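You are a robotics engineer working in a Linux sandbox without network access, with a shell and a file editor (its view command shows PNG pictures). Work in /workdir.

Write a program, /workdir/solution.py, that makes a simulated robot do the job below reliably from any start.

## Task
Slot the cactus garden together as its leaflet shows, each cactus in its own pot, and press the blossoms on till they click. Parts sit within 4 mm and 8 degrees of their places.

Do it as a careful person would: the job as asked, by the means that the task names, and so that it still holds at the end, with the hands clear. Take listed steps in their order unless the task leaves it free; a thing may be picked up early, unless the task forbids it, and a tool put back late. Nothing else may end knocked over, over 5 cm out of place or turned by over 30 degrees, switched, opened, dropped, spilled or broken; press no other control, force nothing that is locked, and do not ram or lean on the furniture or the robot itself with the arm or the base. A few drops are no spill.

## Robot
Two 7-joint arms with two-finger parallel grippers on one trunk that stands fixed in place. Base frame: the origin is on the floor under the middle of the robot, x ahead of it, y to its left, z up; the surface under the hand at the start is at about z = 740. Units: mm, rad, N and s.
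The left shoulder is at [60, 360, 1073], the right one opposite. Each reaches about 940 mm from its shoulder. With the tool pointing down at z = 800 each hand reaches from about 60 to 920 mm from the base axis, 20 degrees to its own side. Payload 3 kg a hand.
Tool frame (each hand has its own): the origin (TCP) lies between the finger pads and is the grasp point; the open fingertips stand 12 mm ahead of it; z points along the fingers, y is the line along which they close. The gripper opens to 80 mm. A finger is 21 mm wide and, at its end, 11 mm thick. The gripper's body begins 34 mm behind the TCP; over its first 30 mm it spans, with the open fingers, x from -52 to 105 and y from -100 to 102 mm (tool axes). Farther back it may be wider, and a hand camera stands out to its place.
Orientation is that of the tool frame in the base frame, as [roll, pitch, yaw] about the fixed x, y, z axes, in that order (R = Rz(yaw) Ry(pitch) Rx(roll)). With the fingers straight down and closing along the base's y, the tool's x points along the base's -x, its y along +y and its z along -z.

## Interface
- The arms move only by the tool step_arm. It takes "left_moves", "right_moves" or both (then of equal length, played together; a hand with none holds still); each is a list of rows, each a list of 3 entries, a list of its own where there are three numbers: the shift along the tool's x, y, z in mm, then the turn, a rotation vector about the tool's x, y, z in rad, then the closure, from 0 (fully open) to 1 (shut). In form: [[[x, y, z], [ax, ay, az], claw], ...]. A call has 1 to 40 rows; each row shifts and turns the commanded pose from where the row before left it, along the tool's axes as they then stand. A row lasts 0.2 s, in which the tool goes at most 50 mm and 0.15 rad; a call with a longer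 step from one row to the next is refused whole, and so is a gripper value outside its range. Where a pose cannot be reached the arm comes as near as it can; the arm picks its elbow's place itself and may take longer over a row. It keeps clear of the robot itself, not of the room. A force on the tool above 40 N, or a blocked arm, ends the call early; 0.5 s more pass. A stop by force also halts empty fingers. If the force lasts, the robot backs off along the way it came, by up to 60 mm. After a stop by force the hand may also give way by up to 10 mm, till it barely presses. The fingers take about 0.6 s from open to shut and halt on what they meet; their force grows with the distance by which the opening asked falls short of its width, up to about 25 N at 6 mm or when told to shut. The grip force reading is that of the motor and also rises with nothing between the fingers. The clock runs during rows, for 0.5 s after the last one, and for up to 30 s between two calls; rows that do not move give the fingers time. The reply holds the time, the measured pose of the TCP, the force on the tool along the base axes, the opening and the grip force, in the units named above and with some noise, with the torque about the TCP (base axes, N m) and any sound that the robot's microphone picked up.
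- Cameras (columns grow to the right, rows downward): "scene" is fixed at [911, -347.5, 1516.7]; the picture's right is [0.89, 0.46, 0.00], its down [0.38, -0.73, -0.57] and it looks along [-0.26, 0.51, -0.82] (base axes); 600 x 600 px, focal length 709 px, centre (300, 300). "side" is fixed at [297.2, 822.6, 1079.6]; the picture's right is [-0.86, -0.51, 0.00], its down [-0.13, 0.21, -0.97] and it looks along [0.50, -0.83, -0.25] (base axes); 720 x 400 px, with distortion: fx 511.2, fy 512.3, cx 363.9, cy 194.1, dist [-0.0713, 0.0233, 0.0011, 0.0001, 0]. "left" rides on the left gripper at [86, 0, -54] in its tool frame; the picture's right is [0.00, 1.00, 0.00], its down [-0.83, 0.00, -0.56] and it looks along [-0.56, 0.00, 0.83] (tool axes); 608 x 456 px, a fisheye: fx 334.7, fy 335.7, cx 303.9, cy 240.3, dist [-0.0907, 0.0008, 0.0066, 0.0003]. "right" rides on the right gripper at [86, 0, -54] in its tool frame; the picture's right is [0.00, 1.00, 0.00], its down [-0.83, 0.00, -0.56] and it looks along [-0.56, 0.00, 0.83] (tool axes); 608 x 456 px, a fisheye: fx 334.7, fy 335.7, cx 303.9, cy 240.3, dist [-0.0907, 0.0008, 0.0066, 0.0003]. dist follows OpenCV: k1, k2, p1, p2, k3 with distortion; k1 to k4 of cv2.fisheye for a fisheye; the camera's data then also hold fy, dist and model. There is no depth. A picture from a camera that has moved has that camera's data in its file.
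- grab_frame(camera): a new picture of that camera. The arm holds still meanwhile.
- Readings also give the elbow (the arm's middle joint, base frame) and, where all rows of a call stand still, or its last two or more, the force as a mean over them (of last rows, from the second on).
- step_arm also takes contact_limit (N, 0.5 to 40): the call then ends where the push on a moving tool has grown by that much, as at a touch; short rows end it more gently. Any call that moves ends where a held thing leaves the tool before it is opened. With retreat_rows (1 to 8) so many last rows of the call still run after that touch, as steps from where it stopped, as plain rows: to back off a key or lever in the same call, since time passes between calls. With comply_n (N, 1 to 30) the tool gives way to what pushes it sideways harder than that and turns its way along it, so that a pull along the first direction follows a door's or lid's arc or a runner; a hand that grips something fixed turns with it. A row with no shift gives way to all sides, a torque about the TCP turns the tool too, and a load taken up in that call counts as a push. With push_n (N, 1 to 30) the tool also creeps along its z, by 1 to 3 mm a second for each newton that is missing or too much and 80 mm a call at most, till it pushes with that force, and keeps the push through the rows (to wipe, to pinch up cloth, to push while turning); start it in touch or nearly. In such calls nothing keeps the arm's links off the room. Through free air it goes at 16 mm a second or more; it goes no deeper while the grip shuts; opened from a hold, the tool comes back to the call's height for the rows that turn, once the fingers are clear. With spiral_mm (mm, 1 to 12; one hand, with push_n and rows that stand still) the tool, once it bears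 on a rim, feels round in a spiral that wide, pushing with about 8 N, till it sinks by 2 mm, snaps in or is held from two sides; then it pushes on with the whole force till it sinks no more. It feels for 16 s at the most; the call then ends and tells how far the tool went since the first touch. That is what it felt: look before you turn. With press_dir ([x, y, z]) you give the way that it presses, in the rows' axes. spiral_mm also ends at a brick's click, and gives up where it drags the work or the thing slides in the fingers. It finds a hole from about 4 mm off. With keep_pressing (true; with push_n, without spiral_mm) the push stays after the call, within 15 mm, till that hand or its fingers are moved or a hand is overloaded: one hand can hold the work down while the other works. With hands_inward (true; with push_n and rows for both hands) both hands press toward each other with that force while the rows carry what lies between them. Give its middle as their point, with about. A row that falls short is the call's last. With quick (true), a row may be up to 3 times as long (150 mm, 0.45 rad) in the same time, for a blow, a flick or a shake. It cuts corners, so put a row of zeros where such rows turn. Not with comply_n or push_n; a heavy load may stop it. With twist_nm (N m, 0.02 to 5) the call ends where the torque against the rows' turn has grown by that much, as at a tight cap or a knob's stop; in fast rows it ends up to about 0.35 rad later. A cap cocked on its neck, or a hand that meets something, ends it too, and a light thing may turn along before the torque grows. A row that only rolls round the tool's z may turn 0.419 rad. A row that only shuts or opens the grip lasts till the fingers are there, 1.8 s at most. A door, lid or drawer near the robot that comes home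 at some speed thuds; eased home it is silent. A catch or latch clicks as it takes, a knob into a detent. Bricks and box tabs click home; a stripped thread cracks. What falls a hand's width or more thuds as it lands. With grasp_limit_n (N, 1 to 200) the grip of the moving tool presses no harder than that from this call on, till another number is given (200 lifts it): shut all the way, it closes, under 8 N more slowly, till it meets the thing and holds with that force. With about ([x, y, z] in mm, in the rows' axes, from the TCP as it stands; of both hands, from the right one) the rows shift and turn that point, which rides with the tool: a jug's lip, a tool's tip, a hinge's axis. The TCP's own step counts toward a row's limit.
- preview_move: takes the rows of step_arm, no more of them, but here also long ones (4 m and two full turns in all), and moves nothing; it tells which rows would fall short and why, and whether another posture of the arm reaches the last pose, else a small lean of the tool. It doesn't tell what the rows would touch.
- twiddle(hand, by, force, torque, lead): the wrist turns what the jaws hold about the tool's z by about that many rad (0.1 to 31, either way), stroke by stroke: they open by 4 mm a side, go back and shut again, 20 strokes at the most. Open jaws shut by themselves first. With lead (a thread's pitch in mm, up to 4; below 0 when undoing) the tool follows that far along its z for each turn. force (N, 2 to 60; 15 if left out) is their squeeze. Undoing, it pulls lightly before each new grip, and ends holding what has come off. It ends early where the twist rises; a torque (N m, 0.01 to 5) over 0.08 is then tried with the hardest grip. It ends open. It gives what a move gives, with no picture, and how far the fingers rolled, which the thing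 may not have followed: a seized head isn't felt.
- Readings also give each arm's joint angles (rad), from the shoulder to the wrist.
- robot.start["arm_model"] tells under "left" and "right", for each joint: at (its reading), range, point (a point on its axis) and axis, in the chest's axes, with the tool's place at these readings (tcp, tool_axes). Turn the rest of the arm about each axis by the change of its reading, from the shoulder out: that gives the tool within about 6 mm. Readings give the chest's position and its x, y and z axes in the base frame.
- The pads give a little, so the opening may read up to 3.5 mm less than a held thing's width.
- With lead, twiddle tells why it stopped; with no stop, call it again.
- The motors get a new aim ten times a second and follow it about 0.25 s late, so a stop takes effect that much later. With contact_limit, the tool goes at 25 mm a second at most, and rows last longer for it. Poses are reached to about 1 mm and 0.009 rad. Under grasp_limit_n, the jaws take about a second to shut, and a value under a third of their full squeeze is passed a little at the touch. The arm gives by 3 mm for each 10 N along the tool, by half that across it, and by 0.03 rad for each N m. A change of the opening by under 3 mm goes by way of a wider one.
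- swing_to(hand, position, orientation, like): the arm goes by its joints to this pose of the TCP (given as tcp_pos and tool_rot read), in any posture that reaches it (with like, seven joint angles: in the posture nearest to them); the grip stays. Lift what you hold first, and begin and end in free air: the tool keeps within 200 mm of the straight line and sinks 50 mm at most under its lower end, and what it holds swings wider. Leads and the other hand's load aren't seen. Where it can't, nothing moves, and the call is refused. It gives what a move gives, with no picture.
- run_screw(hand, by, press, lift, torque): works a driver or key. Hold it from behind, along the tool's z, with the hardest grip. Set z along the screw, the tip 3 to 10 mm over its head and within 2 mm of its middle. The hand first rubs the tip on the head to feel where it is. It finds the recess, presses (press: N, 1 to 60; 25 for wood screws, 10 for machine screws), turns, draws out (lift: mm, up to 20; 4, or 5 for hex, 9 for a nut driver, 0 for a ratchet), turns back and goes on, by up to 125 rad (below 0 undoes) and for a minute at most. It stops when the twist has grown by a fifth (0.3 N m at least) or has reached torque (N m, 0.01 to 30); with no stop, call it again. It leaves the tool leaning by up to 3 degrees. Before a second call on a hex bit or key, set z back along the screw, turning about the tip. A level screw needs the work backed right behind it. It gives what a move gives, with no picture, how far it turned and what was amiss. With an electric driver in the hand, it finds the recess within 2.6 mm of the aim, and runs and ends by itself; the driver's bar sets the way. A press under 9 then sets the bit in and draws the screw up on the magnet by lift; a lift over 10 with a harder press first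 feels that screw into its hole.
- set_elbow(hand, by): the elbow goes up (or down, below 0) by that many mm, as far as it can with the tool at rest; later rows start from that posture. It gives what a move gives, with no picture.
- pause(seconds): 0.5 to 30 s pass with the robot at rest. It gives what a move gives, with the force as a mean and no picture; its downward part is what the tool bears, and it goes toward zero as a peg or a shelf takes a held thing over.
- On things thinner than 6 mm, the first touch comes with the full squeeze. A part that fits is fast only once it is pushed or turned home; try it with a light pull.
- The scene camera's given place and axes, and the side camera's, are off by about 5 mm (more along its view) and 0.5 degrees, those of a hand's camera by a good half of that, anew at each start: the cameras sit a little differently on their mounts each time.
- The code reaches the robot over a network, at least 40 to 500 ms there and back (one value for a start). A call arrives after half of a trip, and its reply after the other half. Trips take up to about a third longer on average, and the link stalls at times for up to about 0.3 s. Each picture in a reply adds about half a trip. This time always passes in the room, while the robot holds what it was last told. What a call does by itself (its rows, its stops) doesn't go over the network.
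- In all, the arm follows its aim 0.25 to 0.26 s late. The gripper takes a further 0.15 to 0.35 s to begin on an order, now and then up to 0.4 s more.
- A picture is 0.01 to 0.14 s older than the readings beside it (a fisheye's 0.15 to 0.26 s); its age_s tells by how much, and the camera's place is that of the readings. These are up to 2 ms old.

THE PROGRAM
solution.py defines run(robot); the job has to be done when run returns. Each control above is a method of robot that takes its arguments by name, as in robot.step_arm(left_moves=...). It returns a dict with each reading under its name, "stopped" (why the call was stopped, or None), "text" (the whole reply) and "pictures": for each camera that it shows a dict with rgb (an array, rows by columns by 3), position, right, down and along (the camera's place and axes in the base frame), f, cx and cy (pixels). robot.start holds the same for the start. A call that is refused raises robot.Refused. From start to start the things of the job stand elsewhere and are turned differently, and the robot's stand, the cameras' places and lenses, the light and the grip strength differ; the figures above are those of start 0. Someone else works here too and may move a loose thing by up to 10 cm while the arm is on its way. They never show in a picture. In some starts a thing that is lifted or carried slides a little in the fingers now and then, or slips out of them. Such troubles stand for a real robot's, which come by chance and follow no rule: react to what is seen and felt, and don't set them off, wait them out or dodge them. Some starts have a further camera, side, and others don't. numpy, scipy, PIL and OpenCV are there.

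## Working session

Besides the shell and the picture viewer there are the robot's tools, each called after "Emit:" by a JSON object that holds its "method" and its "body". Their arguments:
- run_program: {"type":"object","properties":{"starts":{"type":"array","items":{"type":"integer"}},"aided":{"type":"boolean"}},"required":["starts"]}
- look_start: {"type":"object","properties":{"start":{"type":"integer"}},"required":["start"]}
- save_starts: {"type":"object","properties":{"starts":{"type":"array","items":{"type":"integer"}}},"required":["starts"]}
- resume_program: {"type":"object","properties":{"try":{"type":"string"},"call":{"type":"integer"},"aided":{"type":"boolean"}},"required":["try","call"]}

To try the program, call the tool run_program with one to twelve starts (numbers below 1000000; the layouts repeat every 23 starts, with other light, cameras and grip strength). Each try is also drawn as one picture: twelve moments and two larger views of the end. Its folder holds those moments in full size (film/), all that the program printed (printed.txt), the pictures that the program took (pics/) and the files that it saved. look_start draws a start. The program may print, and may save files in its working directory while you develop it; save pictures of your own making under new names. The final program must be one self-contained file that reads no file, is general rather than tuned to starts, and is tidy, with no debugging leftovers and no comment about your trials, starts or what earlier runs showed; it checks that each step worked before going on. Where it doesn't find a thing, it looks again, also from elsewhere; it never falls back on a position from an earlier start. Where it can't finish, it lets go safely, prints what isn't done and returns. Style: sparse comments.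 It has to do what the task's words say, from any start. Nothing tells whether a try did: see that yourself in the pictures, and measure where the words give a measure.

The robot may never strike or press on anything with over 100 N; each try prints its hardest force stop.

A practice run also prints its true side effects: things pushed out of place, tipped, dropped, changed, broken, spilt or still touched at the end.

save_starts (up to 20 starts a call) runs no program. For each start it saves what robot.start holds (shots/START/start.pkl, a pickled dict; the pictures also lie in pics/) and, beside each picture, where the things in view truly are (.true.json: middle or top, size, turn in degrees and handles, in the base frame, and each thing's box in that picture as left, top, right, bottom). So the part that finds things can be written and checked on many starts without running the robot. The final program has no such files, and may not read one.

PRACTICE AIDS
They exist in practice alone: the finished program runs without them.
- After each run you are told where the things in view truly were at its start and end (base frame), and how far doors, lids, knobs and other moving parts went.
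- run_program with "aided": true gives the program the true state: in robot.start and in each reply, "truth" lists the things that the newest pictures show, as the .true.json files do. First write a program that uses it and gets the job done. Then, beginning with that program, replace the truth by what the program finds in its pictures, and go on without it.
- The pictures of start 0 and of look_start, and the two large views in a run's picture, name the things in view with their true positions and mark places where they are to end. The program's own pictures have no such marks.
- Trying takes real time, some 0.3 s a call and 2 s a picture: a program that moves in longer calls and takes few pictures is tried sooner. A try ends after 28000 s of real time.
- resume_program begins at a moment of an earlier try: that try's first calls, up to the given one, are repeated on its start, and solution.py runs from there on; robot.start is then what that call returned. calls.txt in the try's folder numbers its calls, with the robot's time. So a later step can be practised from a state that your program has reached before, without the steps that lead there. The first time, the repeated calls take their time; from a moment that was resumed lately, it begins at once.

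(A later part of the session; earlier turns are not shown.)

```bash
cd /workdir && cat src/h_work.py
```

```text
# ---------------------------------------------------------------- keeping the things in view

SLID = np.r_[4, 0.5, 4, np.radians([1.5, 8, 1.5])]
NUDGED = np.r_[6, 6, 0.5, np.radians([0.3, 0.3, 4])]
ASKEW = np.r_[3, 3, 4, np.radians([5, 6, 4])]
FALLEN = spread(4, 7)
BORNE_OUT, PLAINLY_SEEN = 0.2, 0.27


def sightline(part, hand):
    """The direction along which a view adds most to what the holding hand's camera sees."""
    if part.shape.mask is not None:
        return part.pose[:3, 0]
    return hand[:3, 1] if leaning(part.pose) < 45 else Z


class Watcher(Survey):
    def viewpoints(self, arm, targets, poses, axis):
        """Hand poses whose camera sees each thing's points, clear of the other hand's poses; the best first."""
        other, space, boxes = self.other(arm), self.space(), arm.boxes
        spheres = np.vstack([other.spheres()] + [other.spheres(T) for T in poses if other.slack(T)])
        centre, rated = np.mean([points.mean(0) for points in targets.values()], 0), []
        for azimuth, elevation, distance in lattice(range(0, 360, 20), (20, 30, 42, 58), (170, 215, 270, 340)):
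            T = self.view(arm, centre, azimuth, elevation, distance)
            if arm.slack(T) < 10:
                continue
            own = arm.spheres(T)
            if apart(own, spheres) > 25 and self.wall_room(own) > 30 and space.hand_room(T, arm.width) > 20:
                camera, hands = T @ arm.mount.pose, [(other.pose, other.boxes), (T, boxes)]
                shares = np.array([1 - hidden(camera[:3, 3], points, hands, self.scene, thing).mean()
                                   for thing, points in targets.items()])
                sight = np.prod(shares * np.minimum(shares, 0.4)) ** (1 / len(shares))
                sight *= 0.3 ** sum(np.linalg.norm(camera[:3, 3] - place) < 80 for place in self.blind)
                rated.append((sight * (0.2 + abs(camera[:3, 2] @ axis)) / distance, T))
        return [T for _, T in sorted(rated, key=lambda r: -r[0])]

    def watch(self, arm, things, place, axis, poses=()):
        """Brings the arm's camera to where it sees the things near that place, if it can along the axis."""
        targets = {}
        for thing in things:
            points = act(thing.pose, thing.shape.edges[:, :3])
            distance = np.linalg.norm(points - place, axis=1)
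            near = points[distance < max(45, np.sort(distance)[20])]
            targets[thing] = near[::len(near) // 40 + 1]
        return any(self.travel(arm, T, insist=False) for T in self.viewpoints(arm, targets, list(poses), axis)[:32:2])

    def track(self, pictures, *things):
        """Updates the things, and what they stand on, from pictures taken near them."""
        for thing in things:
            if thing.carrier in self.arms:
                sagged = [shift(*-sag * thing.carrier.pose[2, :3]) for sag in (7, 14, 21)]
                line_up(pictures, [thing], self.scene, thing.carrier.slip, SLID, sagged)
                continue
            family = ancestors(thing)
            line_up(pictures, family, self.scene, family[-1].link, ASKEW if family[-1].strayed else NUDGED)
            for member in family[-2::-1]:
                line_up(pictures, [member], self.scene, member.link, ASKEW if member is thing else member.link.sigma)
        everything = list(dict.fromkeys(t for thing in things for t in ancestors(thing)))
        self.fit(pictures, everything)
        for thing in everything:
            if not thing.carrier:
                thing.link.set(thing.link.pose)
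        keep(self, pictures)

    def confirm(self, pictures, *things, least=BORNE_OUT):
        """Tracks the things; raises Trouble if one of them isn't to be seen where it was thought to be."""
        family = [t for thing in things for t in ancestors(thing)]
        links = [t.link for t in family] + [arm.slip for arm in self.arms]
        before = [(link.pose, link.mean) for link in links]
        self.track(pictures, *things)
        log("  agree", np.array([agreement(pictures, [thing], self.scene, 0.3) for thing in things]))
        missing = [thing for thing in things if agreement(pictures, [thing], self.scene, 0.3) < least]
        for thing in missing:
            thing.missing = True
        if missing:
            self.blind += [picture.pose[:3, 3] for picture in pictures]
            for link, (pose, mean) in zip(links, before):
                link.pose, link.mean = pose, mean
            raise Trouble("the %s is not to be seen in its place" % missing[0].name)

    def glance_round(self, picture):
        """Raises Trouble if the picture shows that something nearby has been moved."""
        eye = picture.pose[:3, 3]
        for thing in self.scene if all(np.linalg.norm(eye - place) > 30 for place in self.blind) else ():
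            if len(thing.shape.edges) and not thing.carrier and np.linalg.norm(thing.pose[:3, 3] - eye) < 300:
                pose = thing.link.pose
                align([picture], [thing], self.scene, thing.link, AT_REST * 0.7)
                share, thing.link.pose = agreement([picture], [thing], self.scene, 0.5), pose
                if share < 0.16:
                    thing.missing = True
                    self.blind.append(eye)
                    raise Trouble("the %s seems to have been moved" % thing.name)

    def whereabouts(self, pictures, thing, centre):
        """The best fits of a thing that may have been moved or have fallen: (quality, pose), the best first."""
        shape, around = thing.shape, scattered(shift(*centre[:2], self.table), (170, 170))
        known = [thing.pose] + [T for T in (thing.origin, thing.aim) if T is not None and thing.strayed]
        results = self.try_places(pictures, thing, known, ASKEW if shape.falls else STANDING)
        if results[0][0] < 0.45:
            found = self.seek(pictures, thing, [around], STANDING)
            if shape.falls:
                found += self.seek(pictures, thing, [tumbled(shape, around @ fall) for fall in shape.falls], FALLEN, True)
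            for quality, pose in found:
                alike = [pose @ turn("z", a) for a in range(0, 360, 2 * shape.guise or 180)]
                results.append((quality * (0.95 if thing.strayed else 0.8), min(alike, key=lambda T: gap(thing.pose, T)[1])))
        return sorted(results, key=lambda r: -r[0])

    def relocate(self, pictures, thing, asides=()):
        """Finds the thing anew, in the pictures or else in further ones along the table. Returns whether it could."""
        def moved(pose):
            return thing.strayed or np.greater(gap(thing.pose, pose), (6, 12)).any()

        for aside in (None, *asides):
            centre = np.r_[thing.pose[:2, 3], self.table + 20] + (aside or 0) * self.things["base"].pose[:3, 1]
            pictures = pictures if aside is None else self.overview(centre, 380)
            results = self.whereabouts(pictures, thing, centre)
            quality, pose = results[0]
            log("  look for", thing.name, aside, np.array([r[0] for r in results[:6]]), pose[:3, 3], round(leaning(pose)))
            if thing.shape.falls and quality > 0.17 and (moved(pose) or quality < PLAINLY_SEEN):
                pictures = pictures + self.overview(act(pose, thing.shape.hull).mean(0), 220)
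                results = self.try_places(pictures, thing, [pose for _, pose in results[:5]], FALLEN * 0.6)
                quality, pose = results[0]
                log("  closer", np.array([r[0] for r in results[:6]]), pose[:3, 3], round(leaning(pose)))
            if quality > PLAINLY_SEEN and moved(pose):
                thing.strayed = bool(thing.shape.falls) and not self.on_table(pose)
                thing.put(pose, spread(1.5, 2) if thing.strayed else AT_REST)
            elif quality > PLAINLY_SEEN:
                thing.put(pose, carrier=thing.carrier)
            keep(self, pictures)
            if quality > PLAINLY_SEEN:
                compare(self, self.robot.truth, [thing.name])
                return True
        return False

    def look_for(self, thing):
        """Searches for the thing, before it for what it stood on, and after it for what it may have struck."""
        def doubtful(other, least):
            return other.carrier not in self.arms and agreement(pictures, [other], self.scene, 0.5) < least

        pictures = self.overview(np.r_[thing.pose[:2, 3], self.table + 30])
        for carrier in ancestors(thing)[:0:-1]:
            if doubtful(carrier, BORNE_OUT):
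                self.relocate(pictures, carrier, [0])
        fallen = thing.strayed
        if not self.relocate(pictures, thing, (0, 200, -200)) and fallen:
            raise Lost("the %s is not to be found" % thing.name)
        thing.missing = False
        for other in sorted(self.scene, key=lambda t: len(t.chain)) if fallen or thing.strayed else ():
            if len(other.shape.edges) and gap(other.pose, thing.pose)[0] < 200 and doubtful(other, 0.15):
                self.relocate(pictures, other)

    def look_in_hand(self, arm):
        """Finds how a part has come to lie in the fingers."""
        part, observer = arm.held, self.other(arm)
        self.travel(arm, raised(arm.pose, max(0, self.table + 200 - arm.pose[2, 3])))
        pictures = [self.picture(arm)]
        for axis in (arm.pose[:3, 1], arm.pose[:3, 0]):
            pictures += [self.picture(observer)] if self.watch(observer, [part], arm.pose[:3, 3], axis) else []
        pads = arm.pose @ turn("x", 90)
        guesses = scattered(pads, (35, 35)) @ inv(pads) @ part.pose
        results = self.try_places(pictures, part, [part.pose], FALLEN) + self.seek(pictures, part, [guesses], FALLEN, True)
        quality, pose = max(results, key=lambda r: r[0])
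        log("  in hand", np.array([r[0] for r in results]), between(part.pose, pose) * DEG)
        keep(self, pictures)
        part.missing = False
        if quality > BORNE_OUT:
            arm.hold(part, pose)
        else:
            self.set_down(arm)

    def set_down(self, arm):
        """Puts the held part back where it came from, or else where there's most room, and lets go."""
        part, space, base = arm.held, self.space(), self.things["base"].pose
        floor, grip, spots = Space([t for t in self.scene if t is not part], -np.inf), inv(arm.pose) @ part.pose, []
        lowest = act(DOWN @ grip, part.shape.hull)[:, 2].min()
        for x, y, angle in lattice(range(-90, 121, 30), range(-300, 301, 30), (0, 45, 90, 135)):
            T = raised(base @ shift(x, y) @ turn("z", angle) @ DOWN, max(-lowest, 14))
            spots.append((floor.room(T @ grip, part.shape.boxes), T))
        for T in [part.origin @ inv(grip)] + [T for _, T in sorted(spots, key=lambda s: -s[0])[:40]]:
            if space.hand_room(T, arm.width + SPARE) > 1 and arm.slack(T) and self.travel(arm, raised(T, 50)):
                for offset in act(part.pose, ACROSS) - part.pose[:3, 3]:
                    arm.move(shift(*offset + 20 * Z) @ T, 10, contact_limit=8)
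                    arm.move(shift(*offset) @ T, 2.5, contact_limit=4)
                    if (arm.reading - T)[2, 3] < 3:
                        break
                arm.held, part.missing, part.strayed = None, True, True
                part.put(part.pose)
                arm.grip(min(arm.width + SPARE, 80))
                arm.move(raised(arm.pose, 60), 10, contact_limit=15)
                raise Trouble("the %s had to be set down" % part.name)
        raise Lost("there's no room to set down the " + part.name)


# ---------------------------------------------------------------- handling the parts


class Builder(Watcher):
    def approach(self, plan, opening):
        """Brings the hand over the part, looking at it on the way. Returns the hand's pose on the part."""
        arm, part, pictures = plan.arm, plan.job.part, []
        T, before = part.pose @ plan.grasp, part.pose

        def look():
            pictures.append(self.picture(arm))
            self.confirm(pictures[-1:], part)
            self.glance_round(pictures[-1])
            if np.greater(gap(T, part.pose @ plan.grasp), (9, 9)).any():
                raise Trouble("the %s stands otherwise than was thought" % part.name)

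        self.park(self.other(arm), [T, raised(T, 100), plan.target])
        arm.grip(80)
        if self.watch(arm, [part], T[:3, 3], sightline(part, T)):
            look()
        arm.grip(opening)
        if not self.travel(arm, raised(part.pose @ plan.grasp, 55)):
            arm.shunned.append(part.pose @ plan.grasp)
            raise Trouble("no way to the " + part.name)
        look()
        self.track(pictures, part)
        log(" pick", between(before, part.pose) * DEG, [agreement([p], [part], self.scene).round(2).item() for p in pictures])
        return part.pose @ plan.grasp

    def slide(self, plan):
        """Draws a pot along the table with the fingertips pressed on its soil."""
        arm, part = plan.arm, plan.job.part
        T = self.approach(plan, 0)
        untouched = arm.move(raised(T, 8), 15, contact_limit=6) and arm.move(raised(T, -10), 1.5, contact_limit=3)
        log(" touch", (arm.reading - T)[:3, 3], untouched)
        if untouched or (arm.reading - T)[2, 3] > 4:
            arm.shunned.append(T)
            raise Trouble("the fingers missed the top of the " + part.name)
        start = arm.pose
        end = shift(*(plan.target - T)[:2, 3]) @ start
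        arm.run([start] * 2 + straight(start, end, 4), push_n=4, press_dir=(-start[2, :3]).tolist())
        arm.arrive(arm.reading)
        part.put(shift(*(arm.pose - start)[:2, 3]) @ part.pose)
        arm.move(raised(arm.pose, 55), 10)
        before = part.pose
        self.confirm([self.picture(arm)], part)
        log(" slid", between(before, part.pose) * DEG, sound(arm))

    def pick(self, plan):
        arm, part = plan.arm, plan.job.part
        T = self.approach(plan, min(plan.width + SPARE, 80))
        flat = np.ptp(act(part.pose, part.shape.hull)[:, 2]) < 12
        T = raised(T, -3 * flat)  # the fingertips feel for what a flat part lies on
        if not (arm.move(raised(T, 30), 15) and arm.move(T, 5, contact_limit=6)):
            short = (arm.reading - T)[2, 3]
            log(" short by", (arm.reading - T)[:3, 3], sound(arm))
            if short > 2.5 + 3 * flat:
                arm.shunned.append(T)
                raise Trouble("the fingers met something at the " + part.name)
            T = raised(T, short + (0.6 if flat else 2))
        arm.run([T] * 2)
        if not arm.close_on(part, plan.width):
            arm.shunned.append(T)
            raise Trouble("missed the " + part.name)
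        part.origin, part.aim, part.clicked = part.pose, None, False
        arm.hold(part, part.pose)
        up = part.pose[:3, 2] if leaning(part.pose) < 20 else Z
        if not arm.move(shift(*up * 25) @ arm.pose, 5, contact_limit=10):
            raise Trouble("the %s did not come free" % part.name)
        arm.move(raised(arm.pose, 25), 20)
        self.check_turn(arm)
< truncated lines 265-280 >
...atrix()):
            T = shift(base[0, 3] - 70, base[1, 3] * (i % 2), self.table + (220, 260, 300)[i % 3])
            T[:3, :3] = rotation
            poses, upward = [(giver, T), (taker, T @ across)], max(T[2, 2], (T @ across)[2, 2])
            poses += [(arm, U @ shift(z=-100)) for arm, U in poses]
            if upward < 0.3 and all(arm.slack(U) > 12 for arm, U in poses):
                a, b = giver.spheres(T), taker.spheres(T @ across)
                margin = min([apart(a[11:18], b), apart(a, b[11:18]), self.wall_room(a), self.wall_room(b)]
                             + [space.hand_room(U, 80, 50) for _, U in poses]
                             + [space.room(T @ inv(giver.pose) @ giver.held.pose, giver.held.shape.boxes, 50)])
                if margin > 35:
                    rated.append((30 * upward + T[2, 3] / 10 - min([arm.slack(U) for arm, U in poses] + [25]), T))
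        return [T for _, T in sorted(rated, key=lambda r: r[0])]

    def hand_over(self, plan):
        """The planned hand takes the part from the other in the air."""
        taker, giver, part = plan.arm, self.other(plan.arm), plan.job.part
        self.park(taker)
        if not any(self.travel(giver, T) for T in self.meetings(giver, taker, plan.grasp)[:10]):
            raise Trouble("the hands find no place to meet")
        taker.grip(80)
        T, pictures = part.pose @ plan.grasp, [self.picture(giver)]
        for axis in (T[:3, 1], T[:3, 0]):
            pictures += [self.picture(taker)] if self.watch(taker, [part], T[:3, 3], axis) else []
        self.confirm(pictures, part)
        log(" meeting", between(np.eye(4), giver.slip.pose) * DEG)
        planner = Planner(self, plan.job)
        if planner.taking(planner.held[0])(plan) == np.inf:
            raise Trouble("the %s has shifted in the hand" % part.name)
        taker.grip(min(plan.width + SPARE, 80))
        if not self.travel(taker, part.pose @ plan.grasp @ shift(z=-100)):
            taker.shunned.append(plan.target)
            raise Trouble("no way to the other hand")
        try:
            taker.move(part.pose @ plan.grasp @ shift(z=-45), 15, contact_limit=6)
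            taker.run([taker.pose] * 2)
            giver.run([giver.pose])
            self.confirm(pictures[1:] + [self.picture(giver), self.picture(taker)], part)
            T = part.pose @ plan.grasp
            if not (taker.move(T @ shift(z=-30), 10, contact_limit=6) and taker.move(T, 5, contact_limit=4)
                    and taker.run([T] * 2) and taker.close_on(part, plan.width)):
                log(" short by", between(T, taker.reading) * DEG, sound(taker))
                taker.shunned.append(plan.target)
                raise Trouble("the %s hand did not get hold of the %s" % (taker.side, part.name))
        except Trouble:
            taker.grip(min(plan.width + SPARE, 80))
            taker.move(taker.pose @ shift(z=-90), 15, contact_limit=15)
            raise
        pose, giver.held = part.pose, None
        taker.hold(part, pose)
        giver.grip(min(giver.width + SPARE, 80))
        giver.move(giver.pose @ shift(z=-100), 10, contact_limit=15)
        taker.run([taker.pose])
        self.park(giver, [plan.target])
        self.check_turn(taker)

    def aim(self, plan, height, lead=None):
        """The hand's pose that holds the part so high over its seat."""
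        job, attitude = plan.job, plan.ending if lead is None else lead
        return job.host.pose @ plan.seat @ shift(z=height) @ attitude @ inv(job.part.pose) @ plan.arm.pose

    def place(self, plan):
        job, arm, observer = plan.job, plan.arm, self.other(plan.arm)
        job.part.aim = job.host.pose @ plan.seat
        if not self.travel(arm, self.aim(plan, plan.entry + 25)):
            self.park(observer, [plan.target])
            if not self.travel(arm, self.aim(plan, plan.entry + 25)):
                arm.shunned.append(plan.target)
                raise Trouble("no way to the place of the " + job.part.name)
        for _ in range(2):
            self.hover(plan)
            mark(self, "hover " + job.part.name, plan)
            if not arm.reaches(straight(arm.pose, self.aim(plan, 0), 15)):
                log(" observer away")
                self.park(observer, [plan.target])
            if self.insert(plan):
                return self.release(plan)
            arm.move(self.aim(plan, plan.entry + 12, job.lead), 10)
            arm.hold(job.part, job.part.pose)
        arm.shunned.append(plan.target)
        raise Trouble("the %s won't go in" % job.part.name)

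    def hover(self, plan):
        """Lines the part up just over its place, by both cameras."""
        job, arm, observer = plan.job, plan.arm, self.other(plan.arm)
        place = act(job.host.pose @ plan.seat, job.depth * Z)
        poses = [raised(arm.pose, h) for h in (60, -plan.entry / 2, -plan.entry - 20)]
        watching = self.watch(observer, [job.part, job.host], place, sightline(job.part, arm.pose), poses)
        for look in range(5):
            pictures = [self.picture(a) for a in [arm] + [observer] * watching]
            self.confirm(pictures, job.part, job.host)
            log(" slip", between(np.eye(4), arm.slip.pose) * DEG, "off", between(job.host.pose @ plan.seat, job.part.pose) * DEG, watching)
            start, target = arm.pose, self.aim(plan, plan.entry + (3 if look else 5), job.lead)
            if not (arm.move(target, 10, contact_limit=8) and arm.run([target] * 2)):
                if "other arm" in arm.reply["text"]:
                    self.blind.append(pictures[-1].pose[:3, 3])
                    self.park(observer, [plan.target])
                else:
                    arm.shunned.append(plan.target)
                raise Trouble("the %s hand can't line up the %s" % (arm.side, job.part.name))
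            if look and np.less(gap(start, target), (4.5, 2.5)).all():
                return

    def insert(self, plan):
        """Lowers the part; where it meets an edge on the way, it tries a little to each side."""
        job, arm = plan.job, plan.arm
        axes, start = (job.host.pose @ plan.seat)[:3, :3], arm.pose
        ends = [self.aim(plan, 1, job.lead)] * (job.lead is not None) + [self.aim(plan, -3)]
        for offset in job.offsets if job.depth else job.offsets[:1]:
            sunk = max(0, (start - arm.pose)[:3, 3] @ axes[:, 2] - 2.5)
            above = shift(*axes @ (offset - sunk * Z)) @ start
            way = [shift(*axes[:, 2] * 2.5) @ arm.pose, above, above] if offset.any() else [start]
            for T in ends:
                way += straight(way[-1], shift(*axes @ offset) @ T, 1.2 if job.depth < 30 else 2.5, 0.004)
            arm.run(way, contact_limit=4)
            left = (arm.reading - ends[-1])[:3, 3] @ axes[:, 2] - 3
            log(" insert", offset[:2], left, bool(arm.reply["stopped"]), sound(arm))
            if job.clicks and not job.part.clicked and left < PEG - 2:
                arm.move(shift(*axes @ (offset - 4 * Z)) @ ends[-1], 1.2, contact_limit=14)
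                log(" press", (arm.reading - ends[-1])[:3, 3] @ axes[:, 2] - 3, sound(arm))
            if job.part.clicked if job.clicks else left < 2.5:
                return True
            if offset.any() and (start - arm.reading)[:3, 3] @ axes[:, 2] < 0.8:
                break
        return False

    def release(self, plan):
        job, arm, part = plan.job, plan.arm, plan.job.part
        arm.held, part.strayed = None, False
        part.put(job.host.pose @ plan.seat, PLAY if job.depth else AT_REST, job.host)
        arm.grip(release_opening(plan))
        arm.move(raised(arm.pose, 50), 10)
        self.confirm([self.picture(a) for a in self.arms], part, least=PLAINLY_SEEN)
        log(" placed", between(job.host.pose @ plan.seat, part.pose) * DEG)

    def examine(self, job):
        """Takes a closer look, from two sides, at a part that seems to sit not quite right."""
        if self.seated(job) or not self.seated(job, 4):
            return
        part, pictures = job.part, []
        seat = min((job.host.pose @ job.seat @ turn("z", a) for a in job.turns), key=lambda T: gap(T, part.pose)[1])
        part.put(seat, PLAY, job.host)
        for arm, axis in zip(self.arms, (X, unit(X + Y))):
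            self.park(self.other(arm))
            if self.watch(arm, [part, job.host], act(seat, job.depth * Z), seat[:3, :3] @ axis):
                pictures.append(self.picture(arm))
        self.confirm(pictures, part)
        log(" examined", part.name, len(pictures), between(seat, part.pose) * DEG)

    def recover(self):
        """After a mishap the hands rise clear of the things, and what's missing is looked for."""
        for arm in self.arms:
            arm.run([arm.pose] * 3)
            if self.space().hand_room(arm.pose, arm.width) < 15:
                arm.move(raised(arm.pose, 50), 10, contact_limit=15)
            if not arm.held and self.space().hand_room(arm.pose, 80) > 5:
                arm.grip(80)
        for thing in self.scene:
            if thing.missing and thing.carrier in self.arms:
                self.look_in_hand(thing.carrier)
            elif thing.missing:
                self.look_for(thing)

    def seated(self, job, leeway=1):
        part, middle = job.part, shift(z=job.part.shape.height / 2)
        if part.carrier in self.arms or part.missing:
            return False
        pose = inv(job.host.pose) @ part.pose @ middle
        gaps = np.array([gap(job.seat @ turn("z", angle) @ middle, pose) for angle in job.turns])
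        return part.clicked and gaps[0, 0] < 6 * leeway if job.clicks else (gaps / leeway < job.tolerance).all(1).any()

    def advance(self, job, early):
        """Takes the part one stage on; if it's early, only towards a better grasp. Returns whether there was one."""
        part, planner = job.part, Planner(self, job, early)
        barred = any(t.carrier is part for t in self.scene) or any(t.strayed for t in ancestors(job.host))
        plan = not barred and planner.plan() or None
        log(part.name, describe(plan, self), "HELD" * len(planner.held))
        relay = not barred and (planner.held or part.strayed) and planner.relay(plan.cost if plan else np.inf)
        if relay: log("  relay", describe(relay[0], self) if not planner.held else "", "|", describe(relay[1], self))
        if planner.held:
            if relay:
                self.hand_over(relay[1])
            elif plan:
                self.place(plan)
            else:
                self.set_down(part.carrier)
        elif relay:
            self.pick(relay[0])
        elif not plan or early and plan.job is job:
            return False
        elif plan.width:
            self.pick(plan)
        else:
            job.slides -= 1
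            self.slide(plan)
        return True

    def install(self, job, early=False):
        """Works on the job till it's done or there's no way on."""
        troubles, mended = 0, 0
        for _ in range(30):
            try:
                if mended < troubles:
                    self.recover()
                    mended = troubles
                self.examine(job)
                if self.seated(job):
                    job.part.strayed = False
                    return job.part.put(job.part.pose, PLAY, job.host)
                if not self.advance(job, early):
                    return
            except Trouble as trouble:
                troubles += 1
                if isinstance(trouble, Lost) or troubles > 10:
                    raise
                print("Trying again:", trouble); log("TROUBLE", trouble)
                mark(self, "trouble")
        raise Lost("too many tries with the " + job.part.name)

    def make_way(self, job, halves):
        """Stands the cactus half that keeps the hand from a pot in the fence's empty block."""
        half = min(halves, key=lambda other: gap(other.part.pose, job.part.pose)[0])
        options = []
        for y in (70, -70):
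            aside = Job(half.part, self.things["fence block"], shift(0, y, 6), SLOT_DEPTH, half.grasps)
            aside.tolerance, plans = (8, 10), Planner(self, aside).direct()
            with supposing([aside]):
                plan = plans and Planner(self, job).plan()
            options += [(plans[0].cost + plan.cost, y, aside)] if plan else []
        if options:
            self.install(min(options)[2])
            self.install(job)

    def build(self, steps):
        """Always works on the first step that isn't done."""
        for job in 2 * steps[1]:
            self.install(job, early=True)
        for _ in range(len(steps) + 6):
            jobs = next(filter(None, ([job for job in jobs if not self.seated(job)] for jobs in steps)), None)
            if not jobs and self.inspect([job for jobs in steps for job in jobs]):
                return
            for job in easiest_order(self, jobs or []):
                self.install(job)
                if job.stops and not self.seated(job):
                    self.make_way(job, steps[2] + steps[3])
                compare(self, self.robot.truth, [job.part.name, 'base'])
                mark(self, job.part.name + ' done')

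    def inspect(self, jobs):
        """Looks the garden over from several sides. Returns whether all the jobs are done."""
        pictures = self.overview(act(self.things["base"].pose, 60 * Z), 270)
        self.track(pictures, self.things["base"])
        for job in jobs:
            line_up(pictures, [job.part], self.scene, job.part.link, ASKEW)
            share = agreement(pictures, [job.part], self.scene, 0.3)
            log(" inspect", job.part.name, share, between(job.host.pose @ job.seat, job.part.pose) * DEG)
            if share < BORNE_OUT:
                self.relocate(pictures, job.part)
        keep(self, pictures)
        for job in jobs:
            with contextlib.suppress(Trouble):
                self.examine(job)
        return all(map(self.seated, jobs))

    def withdraw(self):
        """Lets go of what's still held and takes the hands clear."""
        for arm in self.arms:
            with contextlib.suppress(Trouble, self.robot.Refused):
                if arm.held:
                    self.set_down(arm)
            with contextlib.suppress(Trouble, self.robot.Refused):
                if self.things and self.space().hand_room(arm.pose, arm.width) < 15:
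                    arm.move(raised(arm.pose, 50), 10, contact_limit=15)
                if self.things:
                    self.park(arm)


def run(robot):
    builder, steps = Builder(robot), []
    try:
        builder.survey()
        steps = leaflet_steps(builder.things)
        builder.build(steps)
    except (Trouble, robot.Refused) as trouble:
        print("Can't go on:", trouble)
    builder.withdraw()
    left = [job.part.name for jobs in steps for job in jobs if not builder.seated(job)] if steps else ["everything"]
    print("Not done: " + ", ".join(left) if left else "The cactus garden is complete.")
```

```bash
cd /workdir && sed -n 240,262p src/h_work.py; cat src/g_jobs.py
```

```text
        log(" slid", between(before, part.pose) * DEG, sound(arm))

    def pick(self, plan):
        arm, part = plan.arm, plan.job.part
        T = self.approach(plan, min(plan.width + SPARE, 80))
        flat = np.ptp(act(part.pose, part.shape.hull)[:, 2]) < 12
        T = raised(T, -3 * flat)  # the fingertips feel for what a flat part lies on
        if not (arm.move(raised(T, 30), 15) and arm.move(T, 5, contact_limit=6)):
            short = (arm.reading - T)[2, 3]
            log(" short by", (arm.reading - T)[:3, 3], sound(arm))
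            if short > 2.5 + 3 * flat:
                arm.shunned.append(T)
                raise Trouble("the fingers met something at the " + part.name)
            T = raised(T, short + (0.6 if flat else 2))
        arm.run([T] * 2)
        if not arm.close_on(part, plan.width):
            arm.shunned.append(T)
            raise Trouble("missed the " + part.name)
        part.origin, part.aim, part.clicked = part.pose, None, False
        arm.hold(part, part.pose)
        up = part.pose[:3, 2] if leaning(part.pose) < 20 else Z
        if not arm.move(shift(*up * 25) @ arm.pose, 5, contact_limit=10):
            raise Trouble("the %s did not come free" % part.name)
# ---------------------------------------------------------------- the leaflet's steps

ACROSS = np.outer([0, 0.6, -0.6, -1.2, -1.8, -2.3, -1.5, -0.9, -0.3, 0.3, 0.9, 1.3, 1.8, 2.3], X)  # in sweeps: the joints stick
AROUND = 1.3 * np.array([(0, 0, 0), (1, 0, 0), (-1, 0, 0), (0, 1, 0), (0, -1, 0),
                         (1, 1, 0), (-1, -1, 0), (1, -1, 0), (-1, 1, 0)])
TILTS = (0, 8, -8, 15, -15, 22, -22, 30, -30)
SLOT_DEPTH, POCKET_DEPTH, POT_DEPTH, PEG = 10.0, 6.0, 26.0, 8.0
SEATED = ((np.eye(4), 0),)


class Job:
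    """One part to be put in one place.

    seat: its pose on the host when done, but for the turns that leave it alike; depth: how far it slides in;
    grasps: hand poses on the part, each with the width between the pads and a cost;
    endings: poses on the seat at which it may be let go, each with a cost;
    stops: jobs that set the part down on the way, for a better grasp; after: jobs that will be in its way."""

    def __init__(self, part, host, seat, depth, grasps, turns=(0, 180), endings=SEATED):
        self.part, self.host, self.seat, self.depth = part, host, seat, depth
        self.grasps, self.turns, self.endings = grasps, turns, endings
        self.stops, self.after, self.slides, self.lead, self.clicks = [], [], 3, None, False
        self.tolerance = (3.2, 6.5)
        self.offsets = ACROSS if part.shape.mask is not None else AROUND


def grasps_on(part, height, width, yaws, tilts, cost=0.0):
    grasps = [(shift(z=height) @ turn("z", yaw) @ turn("y", tilt) @ DOWN, width, cost + abs(tilt) / 10)
              for yaw in yaws for tilt in tilts]
    return [g for g in grasps if distance_to_boxes(act(inv(g[0]), part.shape.hull), BODY) > 3]


def pot_grasps(yaws):
    """A pot may be gripped askew, near one end or just by its rim, if there's no room for better."""
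    rim, grasps = border(octagon(*POT), 1), []
    for yaw, aside in lattice(yaws, (0, 9, -9)):
        skew, frame = abs((yaw + 45) % 90 - 45), turn("z", yaw) @ shift(aside)
        span = act(inv(frame), rim)
        span = span[np.abs(span[:, 0]) < 11, 1]
        frame = frame @ shift(y=(span.max() + span.min()) / 2)
        for tilt, low in lattice(TILTS + (38, -38, 45, -45), (8, 4, -1)) if skew < 23 or not aside else ():
            cost = abs(tilt) / 10 + abs(aside) / 3 + min(skew, 20) / 6 + 0.65 * (8 - low)
            grasps.append((frame @ shift(z=POT[2] - low) @ turn("y", tilt) @ DOWN, np.ptp(span), cost))
    return grasps


def pot_touches():
    """Poses of the shut hand that press on the middle of a pot with an edge of the fingertips."""
    touches = []
    for yaw, tilt, roll in lattice(range(0, 360, 15), (0, 15, -15, 30, -30), (15, -15, 25, -25)):
        T = turn("z", yaw) @ turn("y", tilt) @ turn("x", roll) @ DOWN
        tips = act(T, lattice((-9, 9), (-9, 9), [12]))
        lowest = tips[tips[:, 2] < tips[:, 2].min() + 0.5].mean(0)
        touches.append((shift(*POT[2] * Z - lowest) @ T, 0, abs(tilt) / 15 + abs(roll) / 20))
    return touches


def pinches(part):
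    """Ways of pinching a part from above, however it lies."""
    shape, grasps = part.shape, []
    frames = [turn("x", 90), turn("x", -90)] + [turn("z", a) for a in range(0, 360, shape.guise or 90)]
    for frame, angle in itertools.product(frames, range(0, 360, 10)):
        frame = frame @ turn("y", angle)
        slant = leaning(part.pose @ frame @ DOWN)
        hull = act(inv(frame), shape.hull)
        for x in spaced(hull[:, 0].min() + 5, hull[:, 0].max() - 5, 6) if slant < 45 else ():
            band = hull[np.abs(hull[:, 0] - x) < 10.5]
            for depth in (3.5, 8, 13, 20):
                tips = band[:, 2].min() + depth
                gripped = band[band[:, 2] < tips]
                sides = gripped[:, 1].min(), gripped[:, 1].max()
                small, large = sorted((gripped[np.abs(gripped[:, 1] - side) < 1.2][:, ::2] for side in sides), key=len)
                touch, width = np.ptp(large, axis=0), sides[1] - sides[0]
                opposed = (np.abs(small.mean(0) - large.mean(0)) < touch / 2 + 2).all()
                if opposed and touch.max() > 5 and 0.8 * shape.size.min() < width < 73:
                    lever = abs(x - hull[:, 0].mean()) + abs(np.mean(sides) - hull[:, 1].mean())
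                    cost = slant / 8 + 50 / touch.max() + 20 / depth + lever / 20 + abs(large[:, 0].mean() - x) / 2
                    grasps.append((frame @ shift(x, np.mean(sides), tips - 12), width, cost))
    return grasps


def brushes(part, pose, grasp, opening):
    """Whether the open hand would touch the part, standing at that pose, as it rises from the grasp."""
    return any(distance_to_boxes(act(inv(raised(pose @ grasp, h)) @ pose, part.shape.hull), hand_boxes(opening)) < -1
               for h in (0, 6, 12, 24, 40))


def fence_job(things):
    part, seat = things["fence"], shift(SLOT_OFFSET, 0, BOARD[2] - SLOT_DEPTH)
    job = Job(part, things["base"], seat, SLOT_DEPTH, grasps_on(part, 43, PLY, (90, -90), TILTS))
    job.lead = shift(y=-98) @ turn("x", 2) @ shift(y=98)
    return job


def pot_job(things, colour):
    seat, foot = shift(0, POCKETS[colour], BOARD[2] - POCKET_DEPTH), POT_FOOT[1] / 2
    endings = SEATED + tuple((shift(y=side * foot) @ turn("x", -side * roll) @ shift(y=-side * foot), 2 + roll / 3)
                             for roll in (5, 9, 13) for side in (1, -1))
    job = Job(things[colour + " pot"], things["base"], seat, POCKET_DEPTH, pot_grasps((0, 180)), endings=endings)
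    side, grasps = np.sign(POCKETS[colour]), pot_grasps(np.arange(0, 360, 7.5))
    places = [(side * y, (96 - y) / 10) for y in (68, 82, 96)] if side else [(y, 0) for y in (0, 14, -14, 28, -28)]
    spots = [(shift(-36, y, BOARD[2]) @ turn("z", angle), cost)
             for y, cost in places for angle in (0, 15, -15, 30, -30, 50, -50, 90)]
    job.stops = [Job(job.part, job.host, spot, 0, grasps, endings=[(np.eye(4), cost)])
                 for spot, cost in spots + [(shift(94), 0)]]
    return job


def broad_job(things, cactus):
    part = things["broad " + cactus]
    grasps = [g for below, cost in ((24, 0), (16, 1.5), (9, 4))
              for g in grasps_on(part, part.shape.height - below, PLY, (90, -90), TILTS, cost)]
    return Job(part, things[CACTI[cactus] + " pot"], shift(z=POT[2] - POT_DEPTH), POT_DEPTH, grasps)


def pegged_job(things, cactus):
    part, broad = things["pegged " + cactus], things["broad " + cactus]
    grasps = [g for below, cost in ((15, 0), (9, 4))
              for g in grasps_on(part, part.shape.height - below, PLY, (90, -90), TILTS, cost)]
    endings = [(shift(z=early), early / 10) for early in (12, 15, 18, 21, 24)]
    return Job(part, broad, turn("z", 90), broad.shape.height, grasps, endings=endings)


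def blossom_job(things, name, cactus):
    part, host = things[name], things["pegged " + cactus]
    grasps = grasps_on(part, 16, 22, range(30, 360, 60), TILTS) + grasps_on(part, 16, 25, range(0, 360, 60), TILTS, 2)
    job = Job(part, host, shift(z=host.shape.height - PEG) @ turn("z", 90), PEG, grasps, range(0, 360, 60))
    job.clicks = True
    return job


def sign_job(things):
    """With the cacti in place there's room only for a slanting hand that holds the sign by its ends."""
    grasps = [(shift(z=height) @ turn("y", side * tilt) @ turn("z", yaw) @ DOWN, 66, 1.5 * (height - 27))
              for height, tilt, side, yaw in lattice((27, 28.5, 30), range(40, 66, 2), (1, -1), (0, 180))]
    seat, endings = shift(-SLOT_OFFSET, 0, BOARD[2] - SLOT_DEPTH), [(shift(z=early), early) for early in (0, 2, 4)]
    return Job(things["sign"], things["base"], seat, SLOT_DEPTH, grasps, endings=endings)


def leaflet_steps(things):
    fence, (left, middle, right) = fence_job(things), [pot_job(things, colour) for colour in POCKETS]
    left.after, right.after, middle.after = [fence], [fence], [fence, left, right]
    return [[fence], [left, right, middle],
            [broad_job(things, cactus) for cactus in CACTI], [pegged_job(things, cactus) for cactus in CACTI],
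            [blossom_job(things, "blossom %d" % i, cactus) for i, cactus in enumerate(CACTI)], [sign_job(things)]]


class Plan(collections.namedtuple("Plan", "cost job arm grasp width seat ending", defaults=(None, None))):
    @property
    def target(self):
        """The hand's pose as it lets go."""
        return self.job.host.pose @ self.seat @ self.ending @ self.grasp

    @property
    def entry(self):
        """How far the part slides in before it's let go."""
        return self.job.depth - self.ending[2, 3] * (self.ending[2, 2] == 1)


STOPPING, SLIDING, RELAYING = 8.0, 4.0, 40.0


def release_opening(plan):
    return min(80, plan.width + 8 + 1.3 * leaning(plan.ending))


def rated(plans, rate, limit=np.inf, keep=1):
    """Adds rate(plan) to the plans' costs and returns the few cheapest."""
    best = []
    for plan in sorted(plans, key=lambda p: p.cost):
        if plan.cost >= limit:
            break
        plan = plan._replace(cost=plan.cost + rate(plan))
        if plan.cost < limit:
            best = sorted(best + [plan], key=lambda p: p.cost)[:keep]
            limit = best[-1].cost if len(best) == keep else limit
    return best


def tightness(room):
    return 60 / room ** 2 + 8 / room


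def cheapest(plans, most=np.inf):
    return min([plan.cost for plan in plans] + [most])


class Planner:
    """Chooses hand, grasp and way of letting go for one part.

    early: the jobs that come before this one have yet to be done."""

    def __init__(self, cell, job, early=False):
        self.cell, self.job, self.part, self.early, self.rooms = cell, job, job.part, early, {}
        arm = self.part.carrier
        self.held = [Plan(0, job, arm, inv(self.part.pose) @ arm.pose, arm.width + 1)] if arm in cell.arms else []
        self.now = cell.space(job.part)
        with supposing(job.after * early):
            self.later = cell.space(job.part) if early else self.now
            self.ready = not job.stops or self.vacant(job, 2) and not (early and (self.held or self.part.strayed))

    def finals(self):
        """The best ways of putting the part in its place, however it's come by."""
        return rated(self.endings(self.job, self.holds(self.job)), self.placing(self.later), keep=80)

    def booked(self):
        """Hand poses and openings that are needed for the pots that go in before this one."""
        plans = [plan for job in self.job.after if job.stops for plan in Planner(self.cell, job, self.early).direct()]
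        return [use for plan in plans for use in ((plan.job.part.pose @ plan.grasp, plan.width + SPARE),
                                                  (plan.target, release_opening(plan)))]

    def rating(self, space, arm, T, opening, rise):
        key = (space, T.round(2).tobytes(), opening)
        if key not in self.rooms:
            room = 12
            for h in (0, 15, 40):
                room = space.hand_room(raised(T, h), opening, room) if room > 0.5 else room
            self.rooms[key] = room
        room = self.rooms[key]
        slack = room > 0.5 and arm.slack(T) and min(arm.slack(T), arm.slack(raised(T, rise)))
        if not slack or self.cell.wall_room(arm.spheres(T)) < 15:
            return np.inf
        failures = sum(np.exp(-np.square(np.divide(gap(T, S), 12)).sum()) for S in arm.shunned)
        return tightness(room) + 100 / (min(slack, 25) + 3) - 4.6 + 8 * failures if failures < 2.5 else np.inf

    def picking(self, space, start):
        def rate(plan):
            if leaning(start) > 5 and brushes(self.part, start, plan.grasp, plan.width + SPARE):
                return np.inf
            return self.rating(space, plan.arm, start @ plan.grasp, plan.width + SPARE, 60)
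        return rate

    def placing(self, space):
        def rate(plan):
            if self.held and brushes(self.part, plan.target @ inv(plan.grasp), plan.grasp, release_opening(plan)):
                return np.inf
            return self.rating(space, plan.arm, plan.target, release_opening(plan), plan.job.depth + 25)
        return rate

    def taking(self, first):
        """Rates holds by the room that they leave to the other hand at its first hold."""
        giver = Space([Thing("hand", hand_shape(round(first.width + SPARE)), first.grasp)], -np.inf)

        def rate(plan):
            room = 15 * (plan.arm is not first.arm)
            for back in (0, 10, 25, 50):
                room = giver.hand_room(plan.grasp @ shift(z=-back), plan.width + SPARE, room) if room > 3 else 0
            return 60 / room - 4 if room > 3 else np.inf
        return rate

    def holds(self, job):
        return [Plan(cost, job, arm, grasp, width) for arm in self.cell.arms for grasp, width, cost in job.grasps]

    def endings(self, job, holds, extra=0):
        ways = [(job.seat @ turn("z", angle), ending, cost) for angle in job.turns for ending, cost in job.endings]
        return [hold._replace(cost=hold.cost + cost + extra, job=job, seat=seat, ending=ending)
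                for hold in holds for seat, ending, cost in ways]

    def vacant(self, job, room):
        """Whether a pot at the job's seat would keep that far from the other pots."""
        others = [t for t in self.cell.scene if t is not self.part and t.name.endswith("pot")]
        return Space(others, -np.inf).room(job.host.pose @ job.seat, self.part.shape.boxes) > room

    def direct(self):
        """The best plan that takes the part straight to its place, in a list that may be empty."""
        job = self.job
        if not self.ready:
            return []
        picking = self.picking(self.later, self.part.pose)
        holds = self.held or rated(self.holds(job), picking, keep=40)
        best = rated(self.endings(job, holds), self.placing(self.later))
        return job.stops and not self.held and rated(self.finals, picking, cheapest(best)) or best

    def stops(self, holds, limit, keep=1):
        """Plans for setting the pot down where it can be grasped anew."""
        job, options = self.job, []
        for stop in job.stops if holds else ():
            there = job.host.pose @ stop.seat
            onward = self.vacant(stop, 8) and rated(self.finals, self.picking(self.later, there), limit - STOPPING)
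            if onward:
                pot = Space([Thing("pot", self.part.shape, there)], -np.inf)
                crowding = sum(tightness(max(pot.hand_room(*use), 1.5)) for use in self.booked)
                options += self.endings(stop, holds, onward[0].cost + STOPPING + crowding)
        return rated(options, self.placing(self.now), limit, keep)

    def free_places(self):
        """Poses to which the pot can be slid in a straight line, within the stretch of table that's in use."""
        start, boxes, back = self.part.pose, self.part.shape.boxes, inv(self.cell.wall)
        floor = Space([t for t in self.cell.scene if t is not self.part], -np.inf)
        used, room = act(back, np.vstack([floor.points, start[:3, 3]]))[:, :2], floor.room(start, boxes)
        for angle in range(0, 360, 15):
            for far in range(5, 125, 5):
                there = shift(*turn("z", angle + heading(self.cell.wall))[:3, 0] * far) @ start
                place = (back @ there)[:2, 3]
                if (floor.room(there, boxes) < min(3, room + far / 20)
                        or (place < used.min(0)).any() or (place > np.minimum(used.max(0), (-100, np.inf))).any()):
                    break
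                if far in (20, 35, 55, 80, 120):
                    yield there

    def slides(self, limit):
        """The best plan for sliding the pot to where it's easier to grasp."""
        job, start, finals, options = self.job, self.part.pose, self.finals, []
        touches = rated(self.holds(Job(self.part, job.host, start, 0, pot_touches())), self.picking(self.now, start),
                        limit - SLIDING - finals[0].cost, 50)
        staged = touches and self.stops([h for h in self.holds(job.stops[0]) if h.cost < 6], limit - SLIDING, 600)
        staged = list({(p.arm, id(p.grasp)): p for p in staged[::-1]}.values())
        for there in self.free_places() if touches else ():
            onward = rated(finals, self.picking(self.later, there), limit - SLIDING)
            onward = rated(staged, self.picking(self.now, there), cheapest(onward, limit - SLIDING)) or onward
            slide = Job(self.part, job.host, inv(job.host.pose) @ there, 0, (), (0,))
            options += self.endings(slide, touches, onward[0].cost + SLIDING + gap(start, there)[0] / 100) if onward else []
        return rated(options, lambda plan: max(
            self.rating(self.now, plan.arm, T, 0, 50) for T in straight(start @ plan.grasp, plan.target, 25)), limit)

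    def plan(self):
        """The direct plan or, where that's better, one that brings a pot to an easier place first; or None."""
        job, best = self.job, self.direct()
        if job.stops and self.finals:
            holds = self.held or rated(self.holds(job.stops[0]), self.picking(self.now, self.part.pose),
                                       cheapest(best) - STOPPING - cheapest(self.finals), 30)
            best = self.stops(holds, cheapest(best)) or best
            if job.slides and not self.held and self.cell.on_table(self.part.pose):
                best = self.slides(cheapest(best, 90)) or best
        return best[0] if best else None

    def relay(self, limit):
        """Plans for one hand to hold the part anyhow and for the other to take it over; None if they cost more."""
        job, start, limit, best = self.job, self.part.pose, limit - RELAYING, None
        if limit < 0:
            return None
        seconds = rated(self.endings(job, self.holds(job)), self.placing(self.later), limit, 200) * self.ready
        if job.stops:
            seconds += self.stops([h for h in self.holds(job.stops[0]) if h.cost < 4], limit, 200)
        seconds = list({(p.arm, id(p.grasp)): p for p in sorted(seconds, key=lambda p: -p.cost)}.values())
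        lying = Job(self.part, job.host, inv(job.host.pose) @ start, 0, () if self.held else pinches(self.part), (0,))
        firsts = self.held or rated(self.endings(lying, self.holds(lying)), self.picking(self.now, start), limit, 500)
        for first in firsts:
            for second in rated(seconds, self.taking(first), limit - first.cost):
                best, limit = (first, second), first.cost + second.cost
        return best


@contextlib.contextmanager
def supposing(jobs):
    """Within this, the things stand as if the jobs were done."""
    homes = [(job.part, job.part.link, job.part.carrier) for job in jobs]
    for job in jobs:
        job.part.link, job.part.carrier = Link(job.seat, PLAY), job.host
    yield
    for part, link, carrier in homes:
        part.link, part.carrier = link, carrier


def easiest_order(cell, jobs):
    """The order of one step's jobs in which the parts are least in each other's way."""
    @functools.cache
    def cost(job, done):
        with supposing(done):
            planner = Planner(cell, job)
            return cheapest(planner.direct(), 22 + cheapest(planner.finals, 50))

    return min(itertools.permutations(jobs),
               key=lambda order: sum(cost(job, frozenset(order[:i])) ** 2 for i, job in enumerate(order)))
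```

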